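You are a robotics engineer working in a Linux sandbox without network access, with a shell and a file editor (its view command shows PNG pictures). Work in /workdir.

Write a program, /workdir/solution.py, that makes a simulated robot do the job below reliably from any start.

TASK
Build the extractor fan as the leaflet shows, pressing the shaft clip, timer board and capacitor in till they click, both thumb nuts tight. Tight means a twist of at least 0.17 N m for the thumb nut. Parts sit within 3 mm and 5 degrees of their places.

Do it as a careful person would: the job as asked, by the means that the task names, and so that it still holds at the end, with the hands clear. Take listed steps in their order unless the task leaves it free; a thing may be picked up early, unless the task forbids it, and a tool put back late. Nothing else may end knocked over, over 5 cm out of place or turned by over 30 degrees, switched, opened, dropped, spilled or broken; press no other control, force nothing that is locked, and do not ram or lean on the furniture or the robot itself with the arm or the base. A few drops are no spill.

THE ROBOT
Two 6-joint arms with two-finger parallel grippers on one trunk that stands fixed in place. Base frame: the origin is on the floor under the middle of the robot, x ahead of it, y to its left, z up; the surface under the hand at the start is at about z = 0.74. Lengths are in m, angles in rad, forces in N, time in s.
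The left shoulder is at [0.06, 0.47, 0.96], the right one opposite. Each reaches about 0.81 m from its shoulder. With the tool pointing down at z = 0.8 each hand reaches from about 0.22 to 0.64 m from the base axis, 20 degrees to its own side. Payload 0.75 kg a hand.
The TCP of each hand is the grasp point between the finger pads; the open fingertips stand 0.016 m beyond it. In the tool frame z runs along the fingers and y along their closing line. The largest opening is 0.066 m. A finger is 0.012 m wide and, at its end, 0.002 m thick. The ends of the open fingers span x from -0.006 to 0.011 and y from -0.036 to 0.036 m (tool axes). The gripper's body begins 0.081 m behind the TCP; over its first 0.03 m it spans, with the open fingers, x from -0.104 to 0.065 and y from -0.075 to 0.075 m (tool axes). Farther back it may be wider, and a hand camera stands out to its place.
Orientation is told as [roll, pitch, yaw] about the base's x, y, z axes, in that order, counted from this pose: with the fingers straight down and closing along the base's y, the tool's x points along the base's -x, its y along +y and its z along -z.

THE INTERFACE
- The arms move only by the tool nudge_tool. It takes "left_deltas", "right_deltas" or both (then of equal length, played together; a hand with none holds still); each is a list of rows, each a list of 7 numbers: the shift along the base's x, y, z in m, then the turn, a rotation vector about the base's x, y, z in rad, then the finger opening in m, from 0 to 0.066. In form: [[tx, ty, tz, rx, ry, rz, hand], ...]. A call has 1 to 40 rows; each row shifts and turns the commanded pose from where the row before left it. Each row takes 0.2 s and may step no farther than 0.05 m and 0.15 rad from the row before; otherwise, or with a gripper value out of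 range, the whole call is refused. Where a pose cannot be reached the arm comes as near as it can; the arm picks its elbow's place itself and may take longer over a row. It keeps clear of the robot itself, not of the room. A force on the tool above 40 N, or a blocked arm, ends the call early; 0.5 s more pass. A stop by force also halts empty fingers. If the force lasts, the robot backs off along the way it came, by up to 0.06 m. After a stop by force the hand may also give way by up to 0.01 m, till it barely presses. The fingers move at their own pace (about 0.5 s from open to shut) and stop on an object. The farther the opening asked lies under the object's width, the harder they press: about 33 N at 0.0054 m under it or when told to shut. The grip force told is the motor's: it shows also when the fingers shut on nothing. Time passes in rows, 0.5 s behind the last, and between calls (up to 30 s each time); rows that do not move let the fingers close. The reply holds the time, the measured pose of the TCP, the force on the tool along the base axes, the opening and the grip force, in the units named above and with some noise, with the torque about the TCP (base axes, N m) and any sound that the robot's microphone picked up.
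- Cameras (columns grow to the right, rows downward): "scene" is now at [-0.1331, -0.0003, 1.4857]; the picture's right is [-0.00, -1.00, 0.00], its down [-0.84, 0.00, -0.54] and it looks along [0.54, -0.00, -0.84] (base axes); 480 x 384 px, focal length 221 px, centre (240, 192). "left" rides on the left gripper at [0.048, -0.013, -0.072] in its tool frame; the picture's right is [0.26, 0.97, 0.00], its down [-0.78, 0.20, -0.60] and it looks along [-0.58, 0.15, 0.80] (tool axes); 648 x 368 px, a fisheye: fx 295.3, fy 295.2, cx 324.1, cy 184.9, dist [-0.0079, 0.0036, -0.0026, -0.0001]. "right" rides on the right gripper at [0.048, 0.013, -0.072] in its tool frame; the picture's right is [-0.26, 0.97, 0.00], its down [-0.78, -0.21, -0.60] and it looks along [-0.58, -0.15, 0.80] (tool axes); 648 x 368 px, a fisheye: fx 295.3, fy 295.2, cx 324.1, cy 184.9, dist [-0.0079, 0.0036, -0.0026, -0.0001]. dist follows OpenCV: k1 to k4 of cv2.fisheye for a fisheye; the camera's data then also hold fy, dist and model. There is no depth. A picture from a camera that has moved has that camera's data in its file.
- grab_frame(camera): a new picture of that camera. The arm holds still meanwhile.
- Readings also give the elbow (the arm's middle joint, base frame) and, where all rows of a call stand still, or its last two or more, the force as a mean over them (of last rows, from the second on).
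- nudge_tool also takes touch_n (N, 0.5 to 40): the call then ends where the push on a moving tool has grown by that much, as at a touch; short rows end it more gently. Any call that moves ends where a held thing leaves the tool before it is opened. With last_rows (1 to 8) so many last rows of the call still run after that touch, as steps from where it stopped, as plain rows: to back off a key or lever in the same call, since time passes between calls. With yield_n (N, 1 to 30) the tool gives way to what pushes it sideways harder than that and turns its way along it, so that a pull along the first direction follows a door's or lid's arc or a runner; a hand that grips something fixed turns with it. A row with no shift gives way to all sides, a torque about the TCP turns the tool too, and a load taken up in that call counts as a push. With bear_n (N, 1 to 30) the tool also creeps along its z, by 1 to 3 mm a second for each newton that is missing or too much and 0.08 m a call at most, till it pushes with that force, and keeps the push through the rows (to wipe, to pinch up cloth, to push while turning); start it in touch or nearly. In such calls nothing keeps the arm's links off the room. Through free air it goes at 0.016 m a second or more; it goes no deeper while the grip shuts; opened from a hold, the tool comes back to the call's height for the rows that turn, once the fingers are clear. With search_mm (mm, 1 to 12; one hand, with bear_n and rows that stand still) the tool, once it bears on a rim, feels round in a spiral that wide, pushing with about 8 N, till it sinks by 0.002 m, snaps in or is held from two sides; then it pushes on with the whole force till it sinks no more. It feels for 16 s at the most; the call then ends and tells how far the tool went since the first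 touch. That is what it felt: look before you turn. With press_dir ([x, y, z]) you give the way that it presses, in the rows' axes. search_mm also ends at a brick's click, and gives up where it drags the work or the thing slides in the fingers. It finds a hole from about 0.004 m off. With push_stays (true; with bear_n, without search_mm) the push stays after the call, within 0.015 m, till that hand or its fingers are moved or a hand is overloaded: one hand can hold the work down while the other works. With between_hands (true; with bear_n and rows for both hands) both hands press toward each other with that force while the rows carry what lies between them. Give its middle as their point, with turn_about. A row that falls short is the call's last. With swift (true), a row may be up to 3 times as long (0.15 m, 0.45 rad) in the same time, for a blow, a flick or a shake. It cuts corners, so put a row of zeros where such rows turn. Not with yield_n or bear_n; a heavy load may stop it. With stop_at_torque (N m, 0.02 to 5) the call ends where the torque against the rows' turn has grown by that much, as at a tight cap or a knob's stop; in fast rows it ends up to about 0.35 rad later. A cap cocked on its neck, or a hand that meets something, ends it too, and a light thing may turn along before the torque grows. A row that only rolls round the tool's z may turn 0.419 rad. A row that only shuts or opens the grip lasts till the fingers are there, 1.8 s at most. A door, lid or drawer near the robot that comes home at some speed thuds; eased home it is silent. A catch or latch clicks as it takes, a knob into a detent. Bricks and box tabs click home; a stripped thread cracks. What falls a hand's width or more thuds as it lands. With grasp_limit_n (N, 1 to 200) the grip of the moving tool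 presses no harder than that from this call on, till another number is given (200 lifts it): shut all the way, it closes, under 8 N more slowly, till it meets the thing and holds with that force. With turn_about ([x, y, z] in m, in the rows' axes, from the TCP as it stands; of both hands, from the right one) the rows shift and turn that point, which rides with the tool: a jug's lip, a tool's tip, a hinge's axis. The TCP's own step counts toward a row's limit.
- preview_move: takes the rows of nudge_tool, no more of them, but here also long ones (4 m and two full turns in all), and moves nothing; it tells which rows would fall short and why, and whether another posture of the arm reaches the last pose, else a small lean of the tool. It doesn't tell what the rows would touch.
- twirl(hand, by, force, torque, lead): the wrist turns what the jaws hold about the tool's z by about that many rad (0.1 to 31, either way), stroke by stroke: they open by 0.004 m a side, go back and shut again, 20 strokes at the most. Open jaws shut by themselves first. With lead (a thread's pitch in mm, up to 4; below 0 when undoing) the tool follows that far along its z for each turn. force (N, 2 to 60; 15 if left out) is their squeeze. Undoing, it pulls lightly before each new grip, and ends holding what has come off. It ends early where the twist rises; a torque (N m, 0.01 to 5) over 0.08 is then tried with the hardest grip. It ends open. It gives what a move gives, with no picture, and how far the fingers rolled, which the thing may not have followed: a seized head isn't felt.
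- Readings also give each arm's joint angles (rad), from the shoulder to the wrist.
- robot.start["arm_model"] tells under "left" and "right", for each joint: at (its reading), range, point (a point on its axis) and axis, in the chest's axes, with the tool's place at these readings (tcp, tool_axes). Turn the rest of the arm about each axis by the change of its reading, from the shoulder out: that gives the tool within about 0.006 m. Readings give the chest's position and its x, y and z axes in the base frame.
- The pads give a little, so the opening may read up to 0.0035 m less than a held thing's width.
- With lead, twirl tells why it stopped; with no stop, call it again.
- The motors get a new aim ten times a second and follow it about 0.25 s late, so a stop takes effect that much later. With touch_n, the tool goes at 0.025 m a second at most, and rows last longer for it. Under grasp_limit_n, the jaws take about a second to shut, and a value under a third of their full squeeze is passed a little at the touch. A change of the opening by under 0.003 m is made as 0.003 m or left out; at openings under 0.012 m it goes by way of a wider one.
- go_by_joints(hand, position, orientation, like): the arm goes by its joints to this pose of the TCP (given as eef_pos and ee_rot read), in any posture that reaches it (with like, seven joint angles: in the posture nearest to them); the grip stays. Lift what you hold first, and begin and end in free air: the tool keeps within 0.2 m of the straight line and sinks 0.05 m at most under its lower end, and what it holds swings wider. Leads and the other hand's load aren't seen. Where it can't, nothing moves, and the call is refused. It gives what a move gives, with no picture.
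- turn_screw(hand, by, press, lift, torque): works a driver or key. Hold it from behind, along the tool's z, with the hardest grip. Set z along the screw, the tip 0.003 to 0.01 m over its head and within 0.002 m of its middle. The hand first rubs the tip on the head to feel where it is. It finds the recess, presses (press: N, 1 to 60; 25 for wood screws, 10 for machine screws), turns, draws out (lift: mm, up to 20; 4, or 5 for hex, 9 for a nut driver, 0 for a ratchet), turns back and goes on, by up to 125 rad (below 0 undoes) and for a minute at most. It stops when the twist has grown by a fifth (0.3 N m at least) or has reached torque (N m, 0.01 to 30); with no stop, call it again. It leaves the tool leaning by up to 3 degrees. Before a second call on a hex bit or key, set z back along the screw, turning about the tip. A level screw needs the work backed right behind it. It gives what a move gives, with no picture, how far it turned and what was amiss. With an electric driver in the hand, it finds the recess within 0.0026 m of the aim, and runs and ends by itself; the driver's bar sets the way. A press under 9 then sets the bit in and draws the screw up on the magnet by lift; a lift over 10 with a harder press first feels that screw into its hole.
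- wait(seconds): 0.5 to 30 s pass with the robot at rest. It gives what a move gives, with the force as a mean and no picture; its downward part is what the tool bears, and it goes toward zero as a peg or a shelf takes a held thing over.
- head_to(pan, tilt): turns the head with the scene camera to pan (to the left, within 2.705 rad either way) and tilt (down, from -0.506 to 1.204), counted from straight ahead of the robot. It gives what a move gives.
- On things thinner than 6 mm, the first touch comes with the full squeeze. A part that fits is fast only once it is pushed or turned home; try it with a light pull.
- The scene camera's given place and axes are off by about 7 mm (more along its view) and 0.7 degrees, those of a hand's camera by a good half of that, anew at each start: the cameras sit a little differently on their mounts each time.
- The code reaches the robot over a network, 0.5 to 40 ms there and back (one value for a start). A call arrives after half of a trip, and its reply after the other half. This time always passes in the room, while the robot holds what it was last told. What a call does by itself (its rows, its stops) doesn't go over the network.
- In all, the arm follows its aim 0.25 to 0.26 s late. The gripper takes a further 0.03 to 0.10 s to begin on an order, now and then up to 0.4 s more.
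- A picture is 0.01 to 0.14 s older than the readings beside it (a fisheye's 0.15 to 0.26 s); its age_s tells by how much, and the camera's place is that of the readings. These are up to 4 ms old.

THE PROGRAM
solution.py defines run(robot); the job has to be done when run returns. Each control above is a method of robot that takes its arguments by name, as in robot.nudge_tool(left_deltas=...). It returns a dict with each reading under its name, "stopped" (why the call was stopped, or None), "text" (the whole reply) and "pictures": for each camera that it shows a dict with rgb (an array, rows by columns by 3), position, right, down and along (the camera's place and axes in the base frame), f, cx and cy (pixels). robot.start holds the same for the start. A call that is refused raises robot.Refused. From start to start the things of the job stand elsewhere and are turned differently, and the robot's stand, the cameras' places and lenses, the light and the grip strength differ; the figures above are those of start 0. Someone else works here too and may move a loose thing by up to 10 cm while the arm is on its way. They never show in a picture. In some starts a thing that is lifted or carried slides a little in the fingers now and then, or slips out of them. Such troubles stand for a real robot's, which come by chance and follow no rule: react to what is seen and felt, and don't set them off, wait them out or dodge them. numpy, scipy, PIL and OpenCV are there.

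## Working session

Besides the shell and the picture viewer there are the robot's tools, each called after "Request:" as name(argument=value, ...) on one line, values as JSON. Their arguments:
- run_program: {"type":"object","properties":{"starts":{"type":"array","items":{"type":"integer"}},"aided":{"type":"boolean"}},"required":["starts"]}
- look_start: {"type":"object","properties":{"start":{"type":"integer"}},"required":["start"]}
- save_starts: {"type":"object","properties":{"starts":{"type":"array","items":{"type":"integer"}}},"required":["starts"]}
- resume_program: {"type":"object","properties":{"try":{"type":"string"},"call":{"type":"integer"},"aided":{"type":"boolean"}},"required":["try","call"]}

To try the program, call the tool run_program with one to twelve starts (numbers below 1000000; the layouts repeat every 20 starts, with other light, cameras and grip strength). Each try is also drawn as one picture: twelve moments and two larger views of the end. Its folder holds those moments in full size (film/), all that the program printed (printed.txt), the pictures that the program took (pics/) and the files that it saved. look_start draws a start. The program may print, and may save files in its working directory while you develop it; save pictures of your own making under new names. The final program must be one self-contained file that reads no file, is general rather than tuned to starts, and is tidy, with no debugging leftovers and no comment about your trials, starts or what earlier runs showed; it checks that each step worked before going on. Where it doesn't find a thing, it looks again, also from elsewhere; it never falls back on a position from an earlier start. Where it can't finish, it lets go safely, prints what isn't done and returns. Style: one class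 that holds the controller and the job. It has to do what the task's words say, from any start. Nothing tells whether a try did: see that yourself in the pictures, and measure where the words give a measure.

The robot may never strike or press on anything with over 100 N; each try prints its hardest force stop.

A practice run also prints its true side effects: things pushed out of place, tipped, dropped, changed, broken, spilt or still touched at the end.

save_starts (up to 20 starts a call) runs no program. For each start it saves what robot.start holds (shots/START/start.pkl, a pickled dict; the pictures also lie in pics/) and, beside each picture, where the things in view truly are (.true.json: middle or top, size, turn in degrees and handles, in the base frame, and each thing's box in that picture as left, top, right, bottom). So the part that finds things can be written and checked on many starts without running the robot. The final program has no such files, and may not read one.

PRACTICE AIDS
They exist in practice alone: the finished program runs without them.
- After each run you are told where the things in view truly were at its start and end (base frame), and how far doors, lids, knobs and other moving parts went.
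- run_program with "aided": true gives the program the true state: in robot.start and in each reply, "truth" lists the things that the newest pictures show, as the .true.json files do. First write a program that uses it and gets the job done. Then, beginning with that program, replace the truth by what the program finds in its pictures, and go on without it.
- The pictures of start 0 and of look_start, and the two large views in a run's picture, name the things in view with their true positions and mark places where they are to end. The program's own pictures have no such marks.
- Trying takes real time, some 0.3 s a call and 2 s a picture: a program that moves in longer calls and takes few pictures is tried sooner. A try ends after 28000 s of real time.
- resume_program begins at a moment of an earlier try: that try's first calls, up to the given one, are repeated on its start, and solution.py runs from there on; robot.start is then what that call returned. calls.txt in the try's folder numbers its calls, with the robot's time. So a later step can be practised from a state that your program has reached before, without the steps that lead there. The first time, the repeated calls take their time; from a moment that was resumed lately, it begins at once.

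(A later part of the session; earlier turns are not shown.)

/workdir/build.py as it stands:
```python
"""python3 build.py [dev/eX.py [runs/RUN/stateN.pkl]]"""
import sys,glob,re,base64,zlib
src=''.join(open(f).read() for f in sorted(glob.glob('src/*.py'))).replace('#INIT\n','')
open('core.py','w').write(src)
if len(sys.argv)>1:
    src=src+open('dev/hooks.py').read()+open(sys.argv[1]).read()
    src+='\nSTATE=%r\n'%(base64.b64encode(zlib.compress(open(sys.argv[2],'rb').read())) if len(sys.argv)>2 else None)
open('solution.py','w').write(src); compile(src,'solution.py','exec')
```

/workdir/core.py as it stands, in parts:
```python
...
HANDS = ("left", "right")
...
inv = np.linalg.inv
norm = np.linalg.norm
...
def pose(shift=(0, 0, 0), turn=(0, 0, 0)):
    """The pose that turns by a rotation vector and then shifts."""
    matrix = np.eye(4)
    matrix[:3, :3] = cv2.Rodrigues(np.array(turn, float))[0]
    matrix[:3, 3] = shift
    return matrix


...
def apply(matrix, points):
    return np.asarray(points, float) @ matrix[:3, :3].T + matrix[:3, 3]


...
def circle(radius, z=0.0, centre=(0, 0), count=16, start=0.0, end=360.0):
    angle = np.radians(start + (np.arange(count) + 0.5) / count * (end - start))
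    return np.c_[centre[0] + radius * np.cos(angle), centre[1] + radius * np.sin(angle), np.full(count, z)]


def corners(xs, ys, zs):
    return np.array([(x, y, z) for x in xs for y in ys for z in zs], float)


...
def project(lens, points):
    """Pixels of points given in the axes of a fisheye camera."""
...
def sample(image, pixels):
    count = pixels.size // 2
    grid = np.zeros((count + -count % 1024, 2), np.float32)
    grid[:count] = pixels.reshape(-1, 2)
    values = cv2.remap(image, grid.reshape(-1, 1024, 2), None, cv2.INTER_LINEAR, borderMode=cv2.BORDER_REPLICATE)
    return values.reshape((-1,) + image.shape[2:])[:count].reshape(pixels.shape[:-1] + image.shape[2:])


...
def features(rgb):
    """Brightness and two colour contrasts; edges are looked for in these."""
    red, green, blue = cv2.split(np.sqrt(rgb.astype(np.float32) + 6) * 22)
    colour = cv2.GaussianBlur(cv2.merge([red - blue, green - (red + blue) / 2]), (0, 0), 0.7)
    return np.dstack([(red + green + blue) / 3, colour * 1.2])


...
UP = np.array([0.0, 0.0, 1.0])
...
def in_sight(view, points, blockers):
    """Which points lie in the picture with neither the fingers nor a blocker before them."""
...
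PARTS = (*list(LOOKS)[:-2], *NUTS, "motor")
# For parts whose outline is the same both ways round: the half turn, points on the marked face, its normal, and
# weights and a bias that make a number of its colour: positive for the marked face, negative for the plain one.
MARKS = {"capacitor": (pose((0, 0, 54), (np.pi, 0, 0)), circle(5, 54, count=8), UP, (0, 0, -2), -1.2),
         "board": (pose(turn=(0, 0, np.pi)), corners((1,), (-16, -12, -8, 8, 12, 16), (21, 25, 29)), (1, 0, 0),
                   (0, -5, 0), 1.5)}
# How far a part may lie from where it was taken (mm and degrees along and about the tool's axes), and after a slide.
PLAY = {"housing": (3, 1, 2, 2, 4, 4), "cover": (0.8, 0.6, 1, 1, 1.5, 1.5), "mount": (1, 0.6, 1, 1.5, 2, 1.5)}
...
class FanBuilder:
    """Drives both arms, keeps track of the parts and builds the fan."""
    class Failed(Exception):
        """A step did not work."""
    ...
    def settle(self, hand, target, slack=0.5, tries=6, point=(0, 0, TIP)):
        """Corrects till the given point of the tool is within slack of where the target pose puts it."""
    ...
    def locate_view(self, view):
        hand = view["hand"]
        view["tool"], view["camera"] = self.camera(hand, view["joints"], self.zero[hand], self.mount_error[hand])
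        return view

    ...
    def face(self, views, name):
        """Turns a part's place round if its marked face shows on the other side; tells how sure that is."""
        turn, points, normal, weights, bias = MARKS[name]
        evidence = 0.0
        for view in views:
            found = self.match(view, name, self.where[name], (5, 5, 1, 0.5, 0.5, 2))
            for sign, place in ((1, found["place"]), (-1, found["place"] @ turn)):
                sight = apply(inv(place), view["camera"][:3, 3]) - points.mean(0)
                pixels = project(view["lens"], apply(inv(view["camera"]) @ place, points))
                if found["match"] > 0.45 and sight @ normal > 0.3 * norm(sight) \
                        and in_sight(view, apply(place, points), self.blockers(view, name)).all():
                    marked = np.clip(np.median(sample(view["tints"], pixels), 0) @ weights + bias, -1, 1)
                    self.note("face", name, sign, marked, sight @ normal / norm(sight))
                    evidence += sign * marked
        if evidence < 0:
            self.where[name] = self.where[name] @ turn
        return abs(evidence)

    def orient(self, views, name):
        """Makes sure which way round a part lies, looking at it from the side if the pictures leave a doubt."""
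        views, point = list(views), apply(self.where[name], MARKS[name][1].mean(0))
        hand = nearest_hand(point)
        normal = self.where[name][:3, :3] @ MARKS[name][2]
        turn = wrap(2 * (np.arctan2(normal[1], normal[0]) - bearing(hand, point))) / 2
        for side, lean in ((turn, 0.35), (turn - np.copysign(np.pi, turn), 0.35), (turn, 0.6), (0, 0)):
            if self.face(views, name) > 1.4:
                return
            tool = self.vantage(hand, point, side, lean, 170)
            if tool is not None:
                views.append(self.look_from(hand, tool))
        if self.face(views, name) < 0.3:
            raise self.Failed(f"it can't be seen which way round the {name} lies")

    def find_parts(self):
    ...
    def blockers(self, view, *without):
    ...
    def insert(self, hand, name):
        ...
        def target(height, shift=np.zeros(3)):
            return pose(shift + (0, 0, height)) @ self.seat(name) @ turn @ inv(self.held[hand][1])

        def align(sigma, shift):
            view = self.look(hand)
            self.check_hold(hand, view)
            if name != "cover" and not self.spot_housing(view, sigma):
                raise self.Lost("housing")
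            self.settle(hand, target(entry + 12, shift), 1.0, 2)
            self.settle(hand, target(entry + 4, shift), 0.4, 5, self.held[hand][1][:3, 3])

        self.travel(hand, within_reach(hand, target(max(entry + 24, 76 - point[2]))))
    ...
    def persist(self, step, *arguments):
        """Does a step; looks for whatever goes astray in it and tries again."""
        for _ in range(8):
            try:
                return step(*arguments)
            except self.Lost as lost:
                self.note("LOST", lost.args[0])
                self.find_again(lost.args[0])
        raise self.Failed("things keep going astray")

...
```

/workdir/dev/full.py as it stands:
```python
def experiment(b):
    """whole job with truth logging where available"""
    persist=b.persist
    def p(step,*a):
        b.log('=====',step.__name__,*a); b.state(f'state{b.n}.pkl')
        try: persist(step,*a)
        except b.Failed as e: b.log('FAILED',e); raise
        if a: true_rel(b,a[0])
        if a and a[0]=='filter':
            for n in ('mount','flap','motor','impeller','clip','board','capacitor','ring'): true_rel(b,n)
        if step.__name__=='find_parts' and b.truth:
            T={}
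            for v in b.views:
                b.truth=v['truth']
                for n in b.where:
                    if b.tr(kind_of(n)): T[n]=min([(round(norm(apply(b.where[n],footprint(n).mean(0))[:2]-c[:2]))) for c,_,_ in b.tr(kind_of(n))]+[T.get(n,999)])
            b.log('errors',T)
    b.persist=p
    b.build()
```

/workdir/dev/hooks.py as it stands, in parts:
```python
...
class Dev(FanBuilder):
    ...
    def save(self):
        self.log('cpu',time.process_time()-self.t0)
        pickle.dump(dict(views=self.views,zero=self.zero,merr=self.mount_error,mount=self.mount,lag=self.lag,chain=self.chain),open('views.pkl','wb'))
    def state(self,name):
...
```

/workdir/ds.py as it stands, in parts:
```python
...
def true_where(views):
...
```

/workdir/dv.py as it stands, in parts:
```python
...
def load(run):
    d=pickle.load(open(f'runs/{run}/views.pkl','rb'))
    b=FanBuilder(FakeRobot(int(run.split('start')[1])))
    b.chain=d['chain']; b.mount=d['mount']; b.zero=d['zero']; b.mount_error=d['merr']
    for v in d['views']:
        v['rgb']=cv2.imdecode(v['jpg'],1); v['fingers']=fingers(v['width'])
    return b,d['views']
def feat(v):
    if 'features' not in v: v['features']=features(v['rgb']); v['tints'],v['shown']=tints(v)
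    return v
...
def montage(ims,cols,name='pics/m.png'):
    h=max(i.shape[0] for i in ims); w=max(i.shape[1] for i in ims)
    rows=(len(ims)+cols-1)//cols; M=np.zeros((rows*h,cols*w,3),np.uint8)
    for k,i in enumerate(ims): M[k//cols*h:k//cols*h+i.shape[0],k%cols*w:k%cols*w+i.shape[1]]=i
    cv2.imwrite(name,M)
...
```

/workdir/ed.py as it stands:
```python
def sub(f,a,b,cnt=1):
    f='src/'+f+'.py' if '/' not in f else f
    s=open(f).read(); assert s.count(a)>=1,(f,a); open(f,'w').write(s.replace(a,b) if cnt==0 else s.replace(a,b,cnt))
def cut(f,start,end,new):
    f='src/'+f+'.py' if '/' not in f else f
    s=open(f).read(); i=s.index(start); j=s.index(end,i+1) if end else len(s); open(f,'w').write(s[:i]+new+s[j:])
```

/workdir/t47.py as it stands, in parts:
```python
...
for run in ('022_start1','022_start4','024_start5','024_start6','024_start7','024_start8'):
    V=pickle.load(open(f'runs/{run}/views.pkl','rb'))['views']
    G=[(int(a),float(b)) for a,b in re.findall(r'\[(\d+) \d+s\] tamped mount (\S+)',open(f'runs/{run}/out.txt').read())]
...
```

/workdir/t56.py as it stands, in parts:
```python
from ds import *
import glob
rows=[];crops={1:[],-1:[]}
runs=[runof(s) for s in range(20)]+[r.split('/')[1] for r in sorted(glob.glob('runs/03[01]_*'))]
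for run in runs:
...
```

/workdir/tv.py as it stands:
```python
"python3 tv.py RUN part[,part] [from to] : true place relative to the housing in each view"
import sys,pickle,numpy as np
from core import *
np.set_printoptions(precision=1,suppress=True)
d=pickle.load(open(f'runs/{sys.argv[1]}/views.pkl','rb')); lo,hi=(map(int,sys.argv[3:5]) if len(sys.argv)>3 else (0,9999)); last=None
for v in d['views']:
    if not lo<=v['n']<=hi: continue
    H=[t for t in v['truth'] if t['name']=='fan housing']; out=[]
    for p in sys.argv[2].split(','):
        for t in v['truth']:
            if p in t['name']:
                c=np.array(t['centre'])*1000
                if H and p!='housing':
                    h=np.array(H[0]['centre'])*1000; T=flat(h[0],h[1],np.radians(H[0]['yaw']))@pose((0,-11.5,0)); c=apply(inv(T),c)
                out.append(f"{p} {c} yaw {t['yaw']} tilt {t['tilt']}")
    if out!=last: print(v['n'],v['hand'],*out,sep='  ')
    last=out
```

View /workdir/pics/m.png

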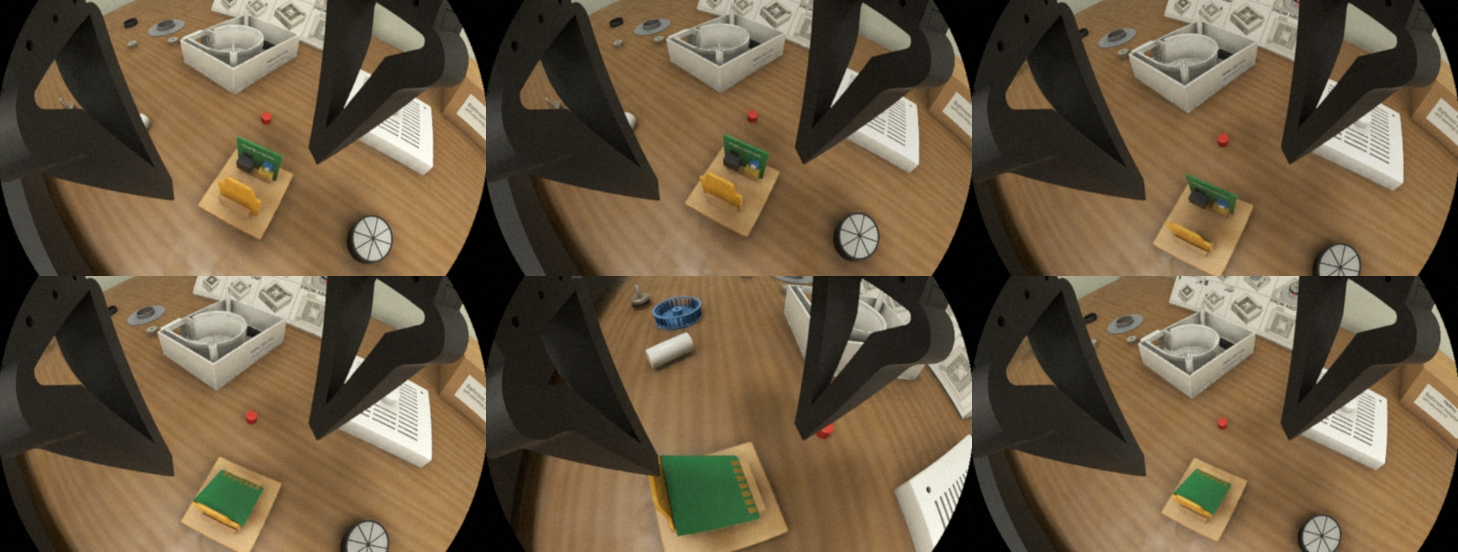

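```bash
cd /workdir
cat ed.py; cat > t57.py <<'EOF'
from dv import *
for run in ('031_start12','031_start13','031_start14','031_start15','031_start9','030_start10','030_start11','030_start8'):
    b,V=load(run); out=[]
    for v in V:
        if 'capacitor' in v['fitted'] and 'cover' not in v['fitted'] and len(out)<5:
            feat(v); b.where=v['where']; b.held=v['held']; b.fitted=v['fitted']; P=b.where['capacitor']; pts=apply(P,circle(5,54,count=8))
            if in_sight(v,pts,b.blockers(v,'capacitor')).all():
                out.append(round(float(np.median(sample(v['tints'],project(v['lens'],apply(inv(v['camera']),pts))),0)[2]),2))
    print(run,out)
EOF
timeout 500 python3 t57.py
```

```text
def sub(f,a,b,cnt=1):
    f='src/'+f+'.py' if '/' not in f else f
    s=open(f).read(); assert s.count(a)>=1,(f,a); open(f,'w').write(s.replace(a,b) if cnt==0 else s.replace(a,b,cnt))
def cut(f,start,end,new):
    f='src/'+f+'.py' if '/' not in f else f
    s=open(f).read(); i=s.index(start); j=s.index(end,i+1) if end else len(s); open(f,'w').write(s[:i]+new+s[j:])
031_start12 [-0.77, -0.09, -0.07, -0.07, 0.04]
031_start13 [-0.68, -0.63, -0.64, -0.6, -0.63]
031_start14 [-0.66, -0.34]
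031_start15 [-0.66, -0.53, -0.56, -0.52, -0.7]
031_start9 [-0.68, -0.54, -0.48, -0.66, -0.63]
030_start10 [-0.57, -0.7, -0.84, -0.69, -0.65]
030_start11 [-0.75, -0.13, -0.14, -0.12, -0.15]
030_start8 [-0.67, -0.73, -0.74, -0.73, -0.62]
```

```bash
cd /workdir && cat > /tmp/p1.py <<'EOF'
from ed import *
cut('cc_parts','# For parts whose outline is the same both ways round','# How far a part may lie','''# For parts whose outline is the same both ways round: the half turn, points on the marked face, its normal, and
# weights (of the three tints, of how much the face looks up, and of 1) whose sum is positive for the marked face.
MARKS = {"capacitor": (pose((0, 0, 54), (np.pi, 0, 0)), circle(5, 54, count=8), UP, (0, 0, -3, 3, -2.25)),
         "board": (pose(turn=(0, 0, np.pi)), corners((1,), (-16, -12, -8, 8, 12, 16), (21, 25, 29)), (1, 0, 0),
                   (0, -5, 0, 0, 1.5))}
''')
sub('dd_survey','turn, points, normal, weights, bias = MARKS[name]','turn, points, normal, weights = MARKS[name]')
sub('dd_survey','sight @ normal > 0.3 * norm(sight)','sight @ normal > 0.33 * norm(sight)')
sub('dd_survey','''marked = np.clip(np.median(sample(view["tints"], pixels), 0) @ weights + bias, -1, 1)''',
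'''colour = np.median(sample(view["tints"], pixels), 0)
                    marked = np.clip(np.r_[colour, place[2, :3] @ normal, 1] @ weights, -1, 1)''')
sub('dd_survey','''        if self.face(views, name) < 0.3:
            raise self.Failed(f"it can't be seen which way round the {name} lies")
''','''        self.face(views, name)
''')
sub('f_job','''            self.settle(hand, target(entry + 4, shift), 0.4, 5, self.held[hand][1][:3, 3])
''','''            for slack in (0.4, 1.0, 1.8):
                if self.settle(hand, target(entry + 4, shift), slack, 5, self.held[hand][1][:3, 3]):
                    break
''')
sub('f_job','for _ in range(8):\n            try:','for _ in range(14):\n            try:')
EOF
PYTHONPATH=. python3 /tmp/p1.py && python3 build.py dev/full.py && grep -n "note(" src/*.py | wc -l
```

```text
26
```

Request:
run_program(starts=[100,101,102,103,116,117], aided=true)

```text
start 100: the program ran to its end; ended at 1741 s after 1024 calls; force stops 0; side effects: none; picture: runs/035_start100/film.png
truly, at the start (base frame, m): fan housing middle [0.628, 0.126, 0.782], turned 81.0 degrees; draught flap middle [0.514, -0.051, 0.781], turned -96.0 degrees; rubber motor mount middle [0.423, 0.221, 0.748], turned -94.0 degrees; fan motor middle [0.38, 0.08, 0.763], turned 76.0 degrees; blue impeller middle [0.449, 0.456, 0.75], turned -55.0 degrees; grey inlet ring middle [0.617, 0.58, 0.747], turned -163.0 degrees; round lint filter middle [0.344, -0.171, 0.747], turned 98.0 degrees; grille cover middle [0.612, -0.231, 0.76], turned -12.0 degrees; red shaft clip middle [0.434, 0.374, 0.746], turned -164.0 degrees; timer board middle [0.555, -0.055, 0.779], turned 174.0 degrees; capacitor middle [0.43, -0.06, 0.752],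 turned 105.0 degrees; thumb nut middle [0.507, 0.338, 0.747], turned -108.0 degrees; thumb nut middle [0.453, 0.126, 0.747], turned 91.0 degrees; small slotted holder middle [0.536, -0.053, 0.756], turned -96.0 degrees
truly, at the end (base frame, m): fan housing middle [0.322, 0.051, 0.782], turned -122.0 degrees; draught flap middle [0.392, 0.065, 0.775], turned -122.0 degrees; grey inlet ring middle [0.324, 0.077, 0.797], turned 120.0 degrees; round lint filter middle [0.324, 0.078, 0.8], turned 42.0 degrees; grille cover middle [0.312, 0.057, 0.806], turned 57.0 degrees; timer board middle [0.248, 0.02, 0.775], turned -123.0 degrees; capacitor middle [0.302, -0.007, 0.771], turned -17.0 degrees; thumb nut middle [0.301, 0.153, 0.819], turned 118.0 degrees; thumb nut middle [0.323, -0.038, 0.819], turned 121.0 degrees
The fan is built.

start 101: the program ran to its end; ended at 1802 s after 1045 calls; force stops 0; side effects: none; picture: runs/035_start101/film.png
truly, at the start (base frame, m): fan housing middle [0.401, 0.12, 0.782], turned -175.0 degrees; draught flap middle [0.393, -0.19, 0.781], turned -95.0 degrees; rubber motor mount middle [0.498, 0.346, 0.748], turned -124.0 degrees; fan motor middle [0.4, 0.259, 0.763], turned -134.0 degrees; blue impeller middle [0.552, 0.454, 0.75], turned 95.0 degrees; grey inlet ring middle [0.642, 0.314, 0.747], turned -145.0 degrees; round lint filter middle [0.374, -0.336, 0.747], turned 148.0 degrees; grille cover middle [0.719, -0.295, 0.76], turned 7.0 degrees; red shaft clip middle [0.588, 0.073, 0.746], turned -47.0 degrees; timer board middle [0.435, -0.194, 0.779], turned 175.0 degrees; capacitor middle [0.443, -0.021, 0.752], turned 121.0 degrees; thumb nut middle [0.58, -0.006, 0.747], turned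 18.0 degrees; small slotted holder middle [0.416, -0.193, 0.756], turned -95.0 degrees
truly, at the end (base frame, m): fan housing middle [0.33, 0.051, 0.782], turned -128.0 degrees; draught flap middle [0.401, 0.056, 0.775], turned -128.0 degrees; grey inlet ring middle [0.335, 0.075, 0.797], turned 176.0 degrees; round lint filter middle [0.335, 0.075, 0.8], turned -87.0 degrees; grille cover middle [0.32, 0.058, 0.806], turned 52.0 degrees; timer board middle [0.253, 0.028, 0.775], turned -128.0 degrees; capacitor middle [0.304, -0.005, 0.771], turned 53.0 degrees; thumb nut middle [0.32, 0.154, 0.819], turned 115.0 degrees; thumb nut middle [0.321, -0.038, 0.819], turned -68.0 degrees; small slotted holder middle [0.417, -0.193, 0.756], turned -96.0 degrees
The fan is built.

start 102: the program ran to its end; ended at 1729 s after 1004 calls; force stops 0; side effects: none; picture: runs/035_start102/film.png
truly, at the start (base frame, m): fan housing middle [0.569, 0.069, 0.782], turned 173.0 degrees; draught flap middle [0.328, -0.082, 0.781], turned -80.0 degrees; rubber motor mount middle [0.421, 0.555, 0.748], turned -167.0 degrees; fan motor middle [0.346, 0.06, 0.763], turned -62.0 degrees; blue impeller middle [0.474, 0.274, 0.75], turned -14.0 degrees; grey inlet ring middle [0.623, 0.284, 0.747], turned -105.0 degrees; round lint filter middle [0.467, -0.237, 0.747], turned 7.0 degrees; grille cover middle [0.608, -0.149, 0.76], turned 92.0 degrees; red shaft clip middle [0.341, 0.226, 0.746], turned 76.0 degrees; timer board middle [0.369, -0.075, 0.779], turned -170.0 degrees; capacitor middle [0.469, -0.134, 0.752], turned 127.0 degrees; thumb nut middle [0.455, 0.368, 0.747], turned -41.0 degrees; thumb nut middle [0.361, 0.391, 0.747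], turned 2.0 degrees; small slotted holder middle [0.351, -0.078, 0.756], turned -80.0 degrees
truly, at the end (base frame, m): fan housing middle [0.334, 0.105, 0.782], turned -17.0 degrees; grey inlet ring middle [0.309, 0.1, 0.797], turned -152.0 degrees; round lint filter middle [0.309, 0.1, 0.8], turned 20.0 degrees; grille cover middle [0.33, 0.094, 0.806], turned 163.0 degrees; thumb nut middle [0.42, 0.129, 0.819], turned -96.0 degrees; thumb nut middle [0.241, 0.059, 0.819], turned -73.0 degrees
The fan is built.

start 103: the program ran to its end; ended at 1754 s after 1014 calls; force stops 0; side effects: none; picture: runs/035_start103/film.png
truly, at the start (base frame, m): fan housing middle [0.544, 0.019, 0.782], turned 1.0 degrees; draught flap middle [0.443, -0.132, 0.781], turned -110.0 degrees; rubber motor mount middle [0.649, 0.166, 0.748], turned 73.0 degrees; fan motor middle [0.428, 0.225, 0.763], turned -176.0 degrees; blue impeller middle [0.474, 0.512, 0.75], turned 50.0 degrees; grey inlet ring middle [0.708, 0.339, 0.747], turned -125.0 degrees; round lint filter middle [0.271, -0.177, 0.747], turned -128.0 degrees; grille cover middle [0.558, -0.355, 0.76], turned -76.0 degrees; red shaft clip middle [0.312, 0.255, 0.746], turned -174.0 degrees; timer board middle [0.483, -0.146, 0.779], turned 160.0 degrees; capacitor middle [0.312, -0.318, 0.752], turned -105.0 degrees; thumb nut middle [0.49, 0.175, 0.747], turned 31.0 degrees; thumb nut middle [0.546, 0.326, 0.747], turned -94.0 degrees; small slotted holder middle [0.465, -0.14, 0.756], turned -110.0 degrees
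truly, at the end (base frame, m): fan housing middle [0.321, -0.019, 0.782], turned -2.0 degrees; grey inlet ring middle [0.298, -0.031, 0.797], turned -158.0 degrees; round lint filter middle [0.298, -0.031, 0.8], turned -100.0 degrees; grille cover middle [0.321, -0.031, 0.806], turned -2.0 degrees; timer board middle [0.385, -0.067, 0.775], turned -2.0 degrees; capacitor middle [0.382, -0.006, 0.771], turned -31.0 degrees; thumb nut middle [0.244, -0.088, 0.819], turned -29.0 degrees; thumb nut middle [0.398, 0.027, 0.819], turned -154.0 degrees
The fan is built.

start 116: the program ran to its end; ended at 1520 s after 924 calls; force stops 0; side effects: none; picture: runs/035_start116/film.png
truly, at the start (base frame, m): fan housing middle [0.354, 0.134, 0.782], turned 88.0 degrees; draught flap middle [0.433, -0.056, 0.781], turned -101.0 degrees; rubber motor mount middle [0.323, -0.045, 0.748], turned 155.0 degrees; fan motor middle [0.358, 0.362, 0.763], turned -85.0 degrees; blue impeller middle [0.345, 0.48, 0.75], turned 0.0 degrees; grey inlet ring middle [0.503, 0.365, 0.747], turned -22.0 degrees; round lint filter middle [0.468, -0.245, 0.747], turned 0.0 degrees; grille cover middle [0.609, -0.123, 0.76], turned 88.0 degrees; red shaft clip middle [0.579, 0.485, 0.746], turned 155.0 degrees; timer board middle [0.474, -0.064, 0.779], turned 169.0 degrees; capacitor middle [0.503, 0.101, 0.752], turned 170.0 degrees; thumb nut middle [0.514, 0.248, 0.747], turned 5.0 degrees; thumb nut middle [0.56, 0.156, 0.747], turned 56.0 degrees; small slotted holder middle [0.456, -0.061, 0.756], turned -101.0 degrees
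truly, at the end (base frame, m): fan housing middle [0.332, 0.051, 0.782], turned 144.0 degrees; draught flap middle [0.341, -0.02, 0.775], turned 144.0 degrees; grey inlet ring middle [0.356, 0.048, 0.797], turned -59.0 degrees; round lint filter middle [0.356, 0.047, 0.8], turned 61.0 degrees; grille cover middle [0.34, 0.061, 0.806], turned 144.0 degrees; thumb nut middle [0.243, 0.055, 0.819], turned -41.0 degrees; thumb nut middle [0.435, 0.065, 0.824], turned 34.0 degrees
truly, parts that move: oak table power points switch turns from -7 (shut) to 7 (open) degrees: -7 at the start, -7 to -7 on the way, -7 at the end
Stopped, as the hands don't get at nut 2 together. Not done: fitting the nut 2, getting both nuts tight.

start 117: the program ran to its end; ended at 271 s after 113 calls; force stops 0; side effects: none; picture: runs/035_start117/film.png
truly, at the start (base frame, m): fan housing middle [0.392, 0.028, 0.782], turned -178.0 degrees; draught flap middle [0.436, -0.19, 0.781], turned -90.0 degrees; rubber motor mount middle [0.639, 0.146, 0.748], turned -142.0 degrees; fan motor middle [0.531, 0.002, 0.763], turned 146.0 degrees; blue impeller middle [0.412, 0.196, 0.75], turned 67.0 degrees; grey inlet ring middle [0.739, 0.34, 0.747], turned -62.0 degrees; round lint filter middle [0.364, -0.426, 0.747], turned 33.0 degrees; grille cover middle [0.627, -0.229, 0.76], turned 112.0 degrees; red shaft clip middle [0.342, 0.362, 0.746], turned 6.0 degrees; timer board middle [0.478, -0.19, 0.779], turned -180.0 degrees; capacitor middle [0.371, -0.289, 0.752], turned 141.0 degrees; thumb nut middle [0.575, 0.233, 0.747], turned 150.0 degrees; thumb nut middle [0.412, 0.393, 0.747], turned 3.0 degrees; small slotted holder middle [0.459, -0.19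, 0.756], turned -90.0 degrees
truly, at the end (base frame, m): fan housing middle [0.392, 0.028, 0.782], turned -178.0 degrees; draught flap middle [0.436, -0.19, 0.781], turned -90.0 degrees; rubber motor mount middle [0.639, 0.146, 0.748], turned -142.0 degrees; fan motor middle [0.531, 0.002, 0.763], turned 146.0 degrees; blue impeller middle [0.412, 0.196, 0.75], turned 67.0 degrees; grey inlet ring middle [0.739, 0.34, 0.747], turned -62.0 degrees; round lint filter middle [0.364, -0.426, 0.747], turned 33.0 degrees; grille cover middle [0.627, -0.229, 0.76], turned 112.0 degrees; red shaft clip middle [0.342, 0.362, 0.746], turned 6.0 degrees; timer board middle [0.478, -0.19, 0.779], turned -180.0 degrees; capacitor middle [0.371, -0.289, 0.752], turned 141.0 degrees; thumb nut middle [0.575, 0.233, 0.747], turned 150.0 degrees; thumb nut middle [0.412, 0.393, 0.747], turned 3.0 degrees; small slotted holder middle [0.459, -0.19, 0.756], turned -90.0 degrees
Stopped, as not found: mount. Not done: finding the parts, placing the housing, fitting the mount, fitting the flap, fitting the motor, fitting the impeller, fitting the clip, fitting the board, fitting the capacitor, fitting the ring, fitting the filter, fitting the cover, fitting the nut 1, fitting the nut 2, getting both nuts tight.
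```

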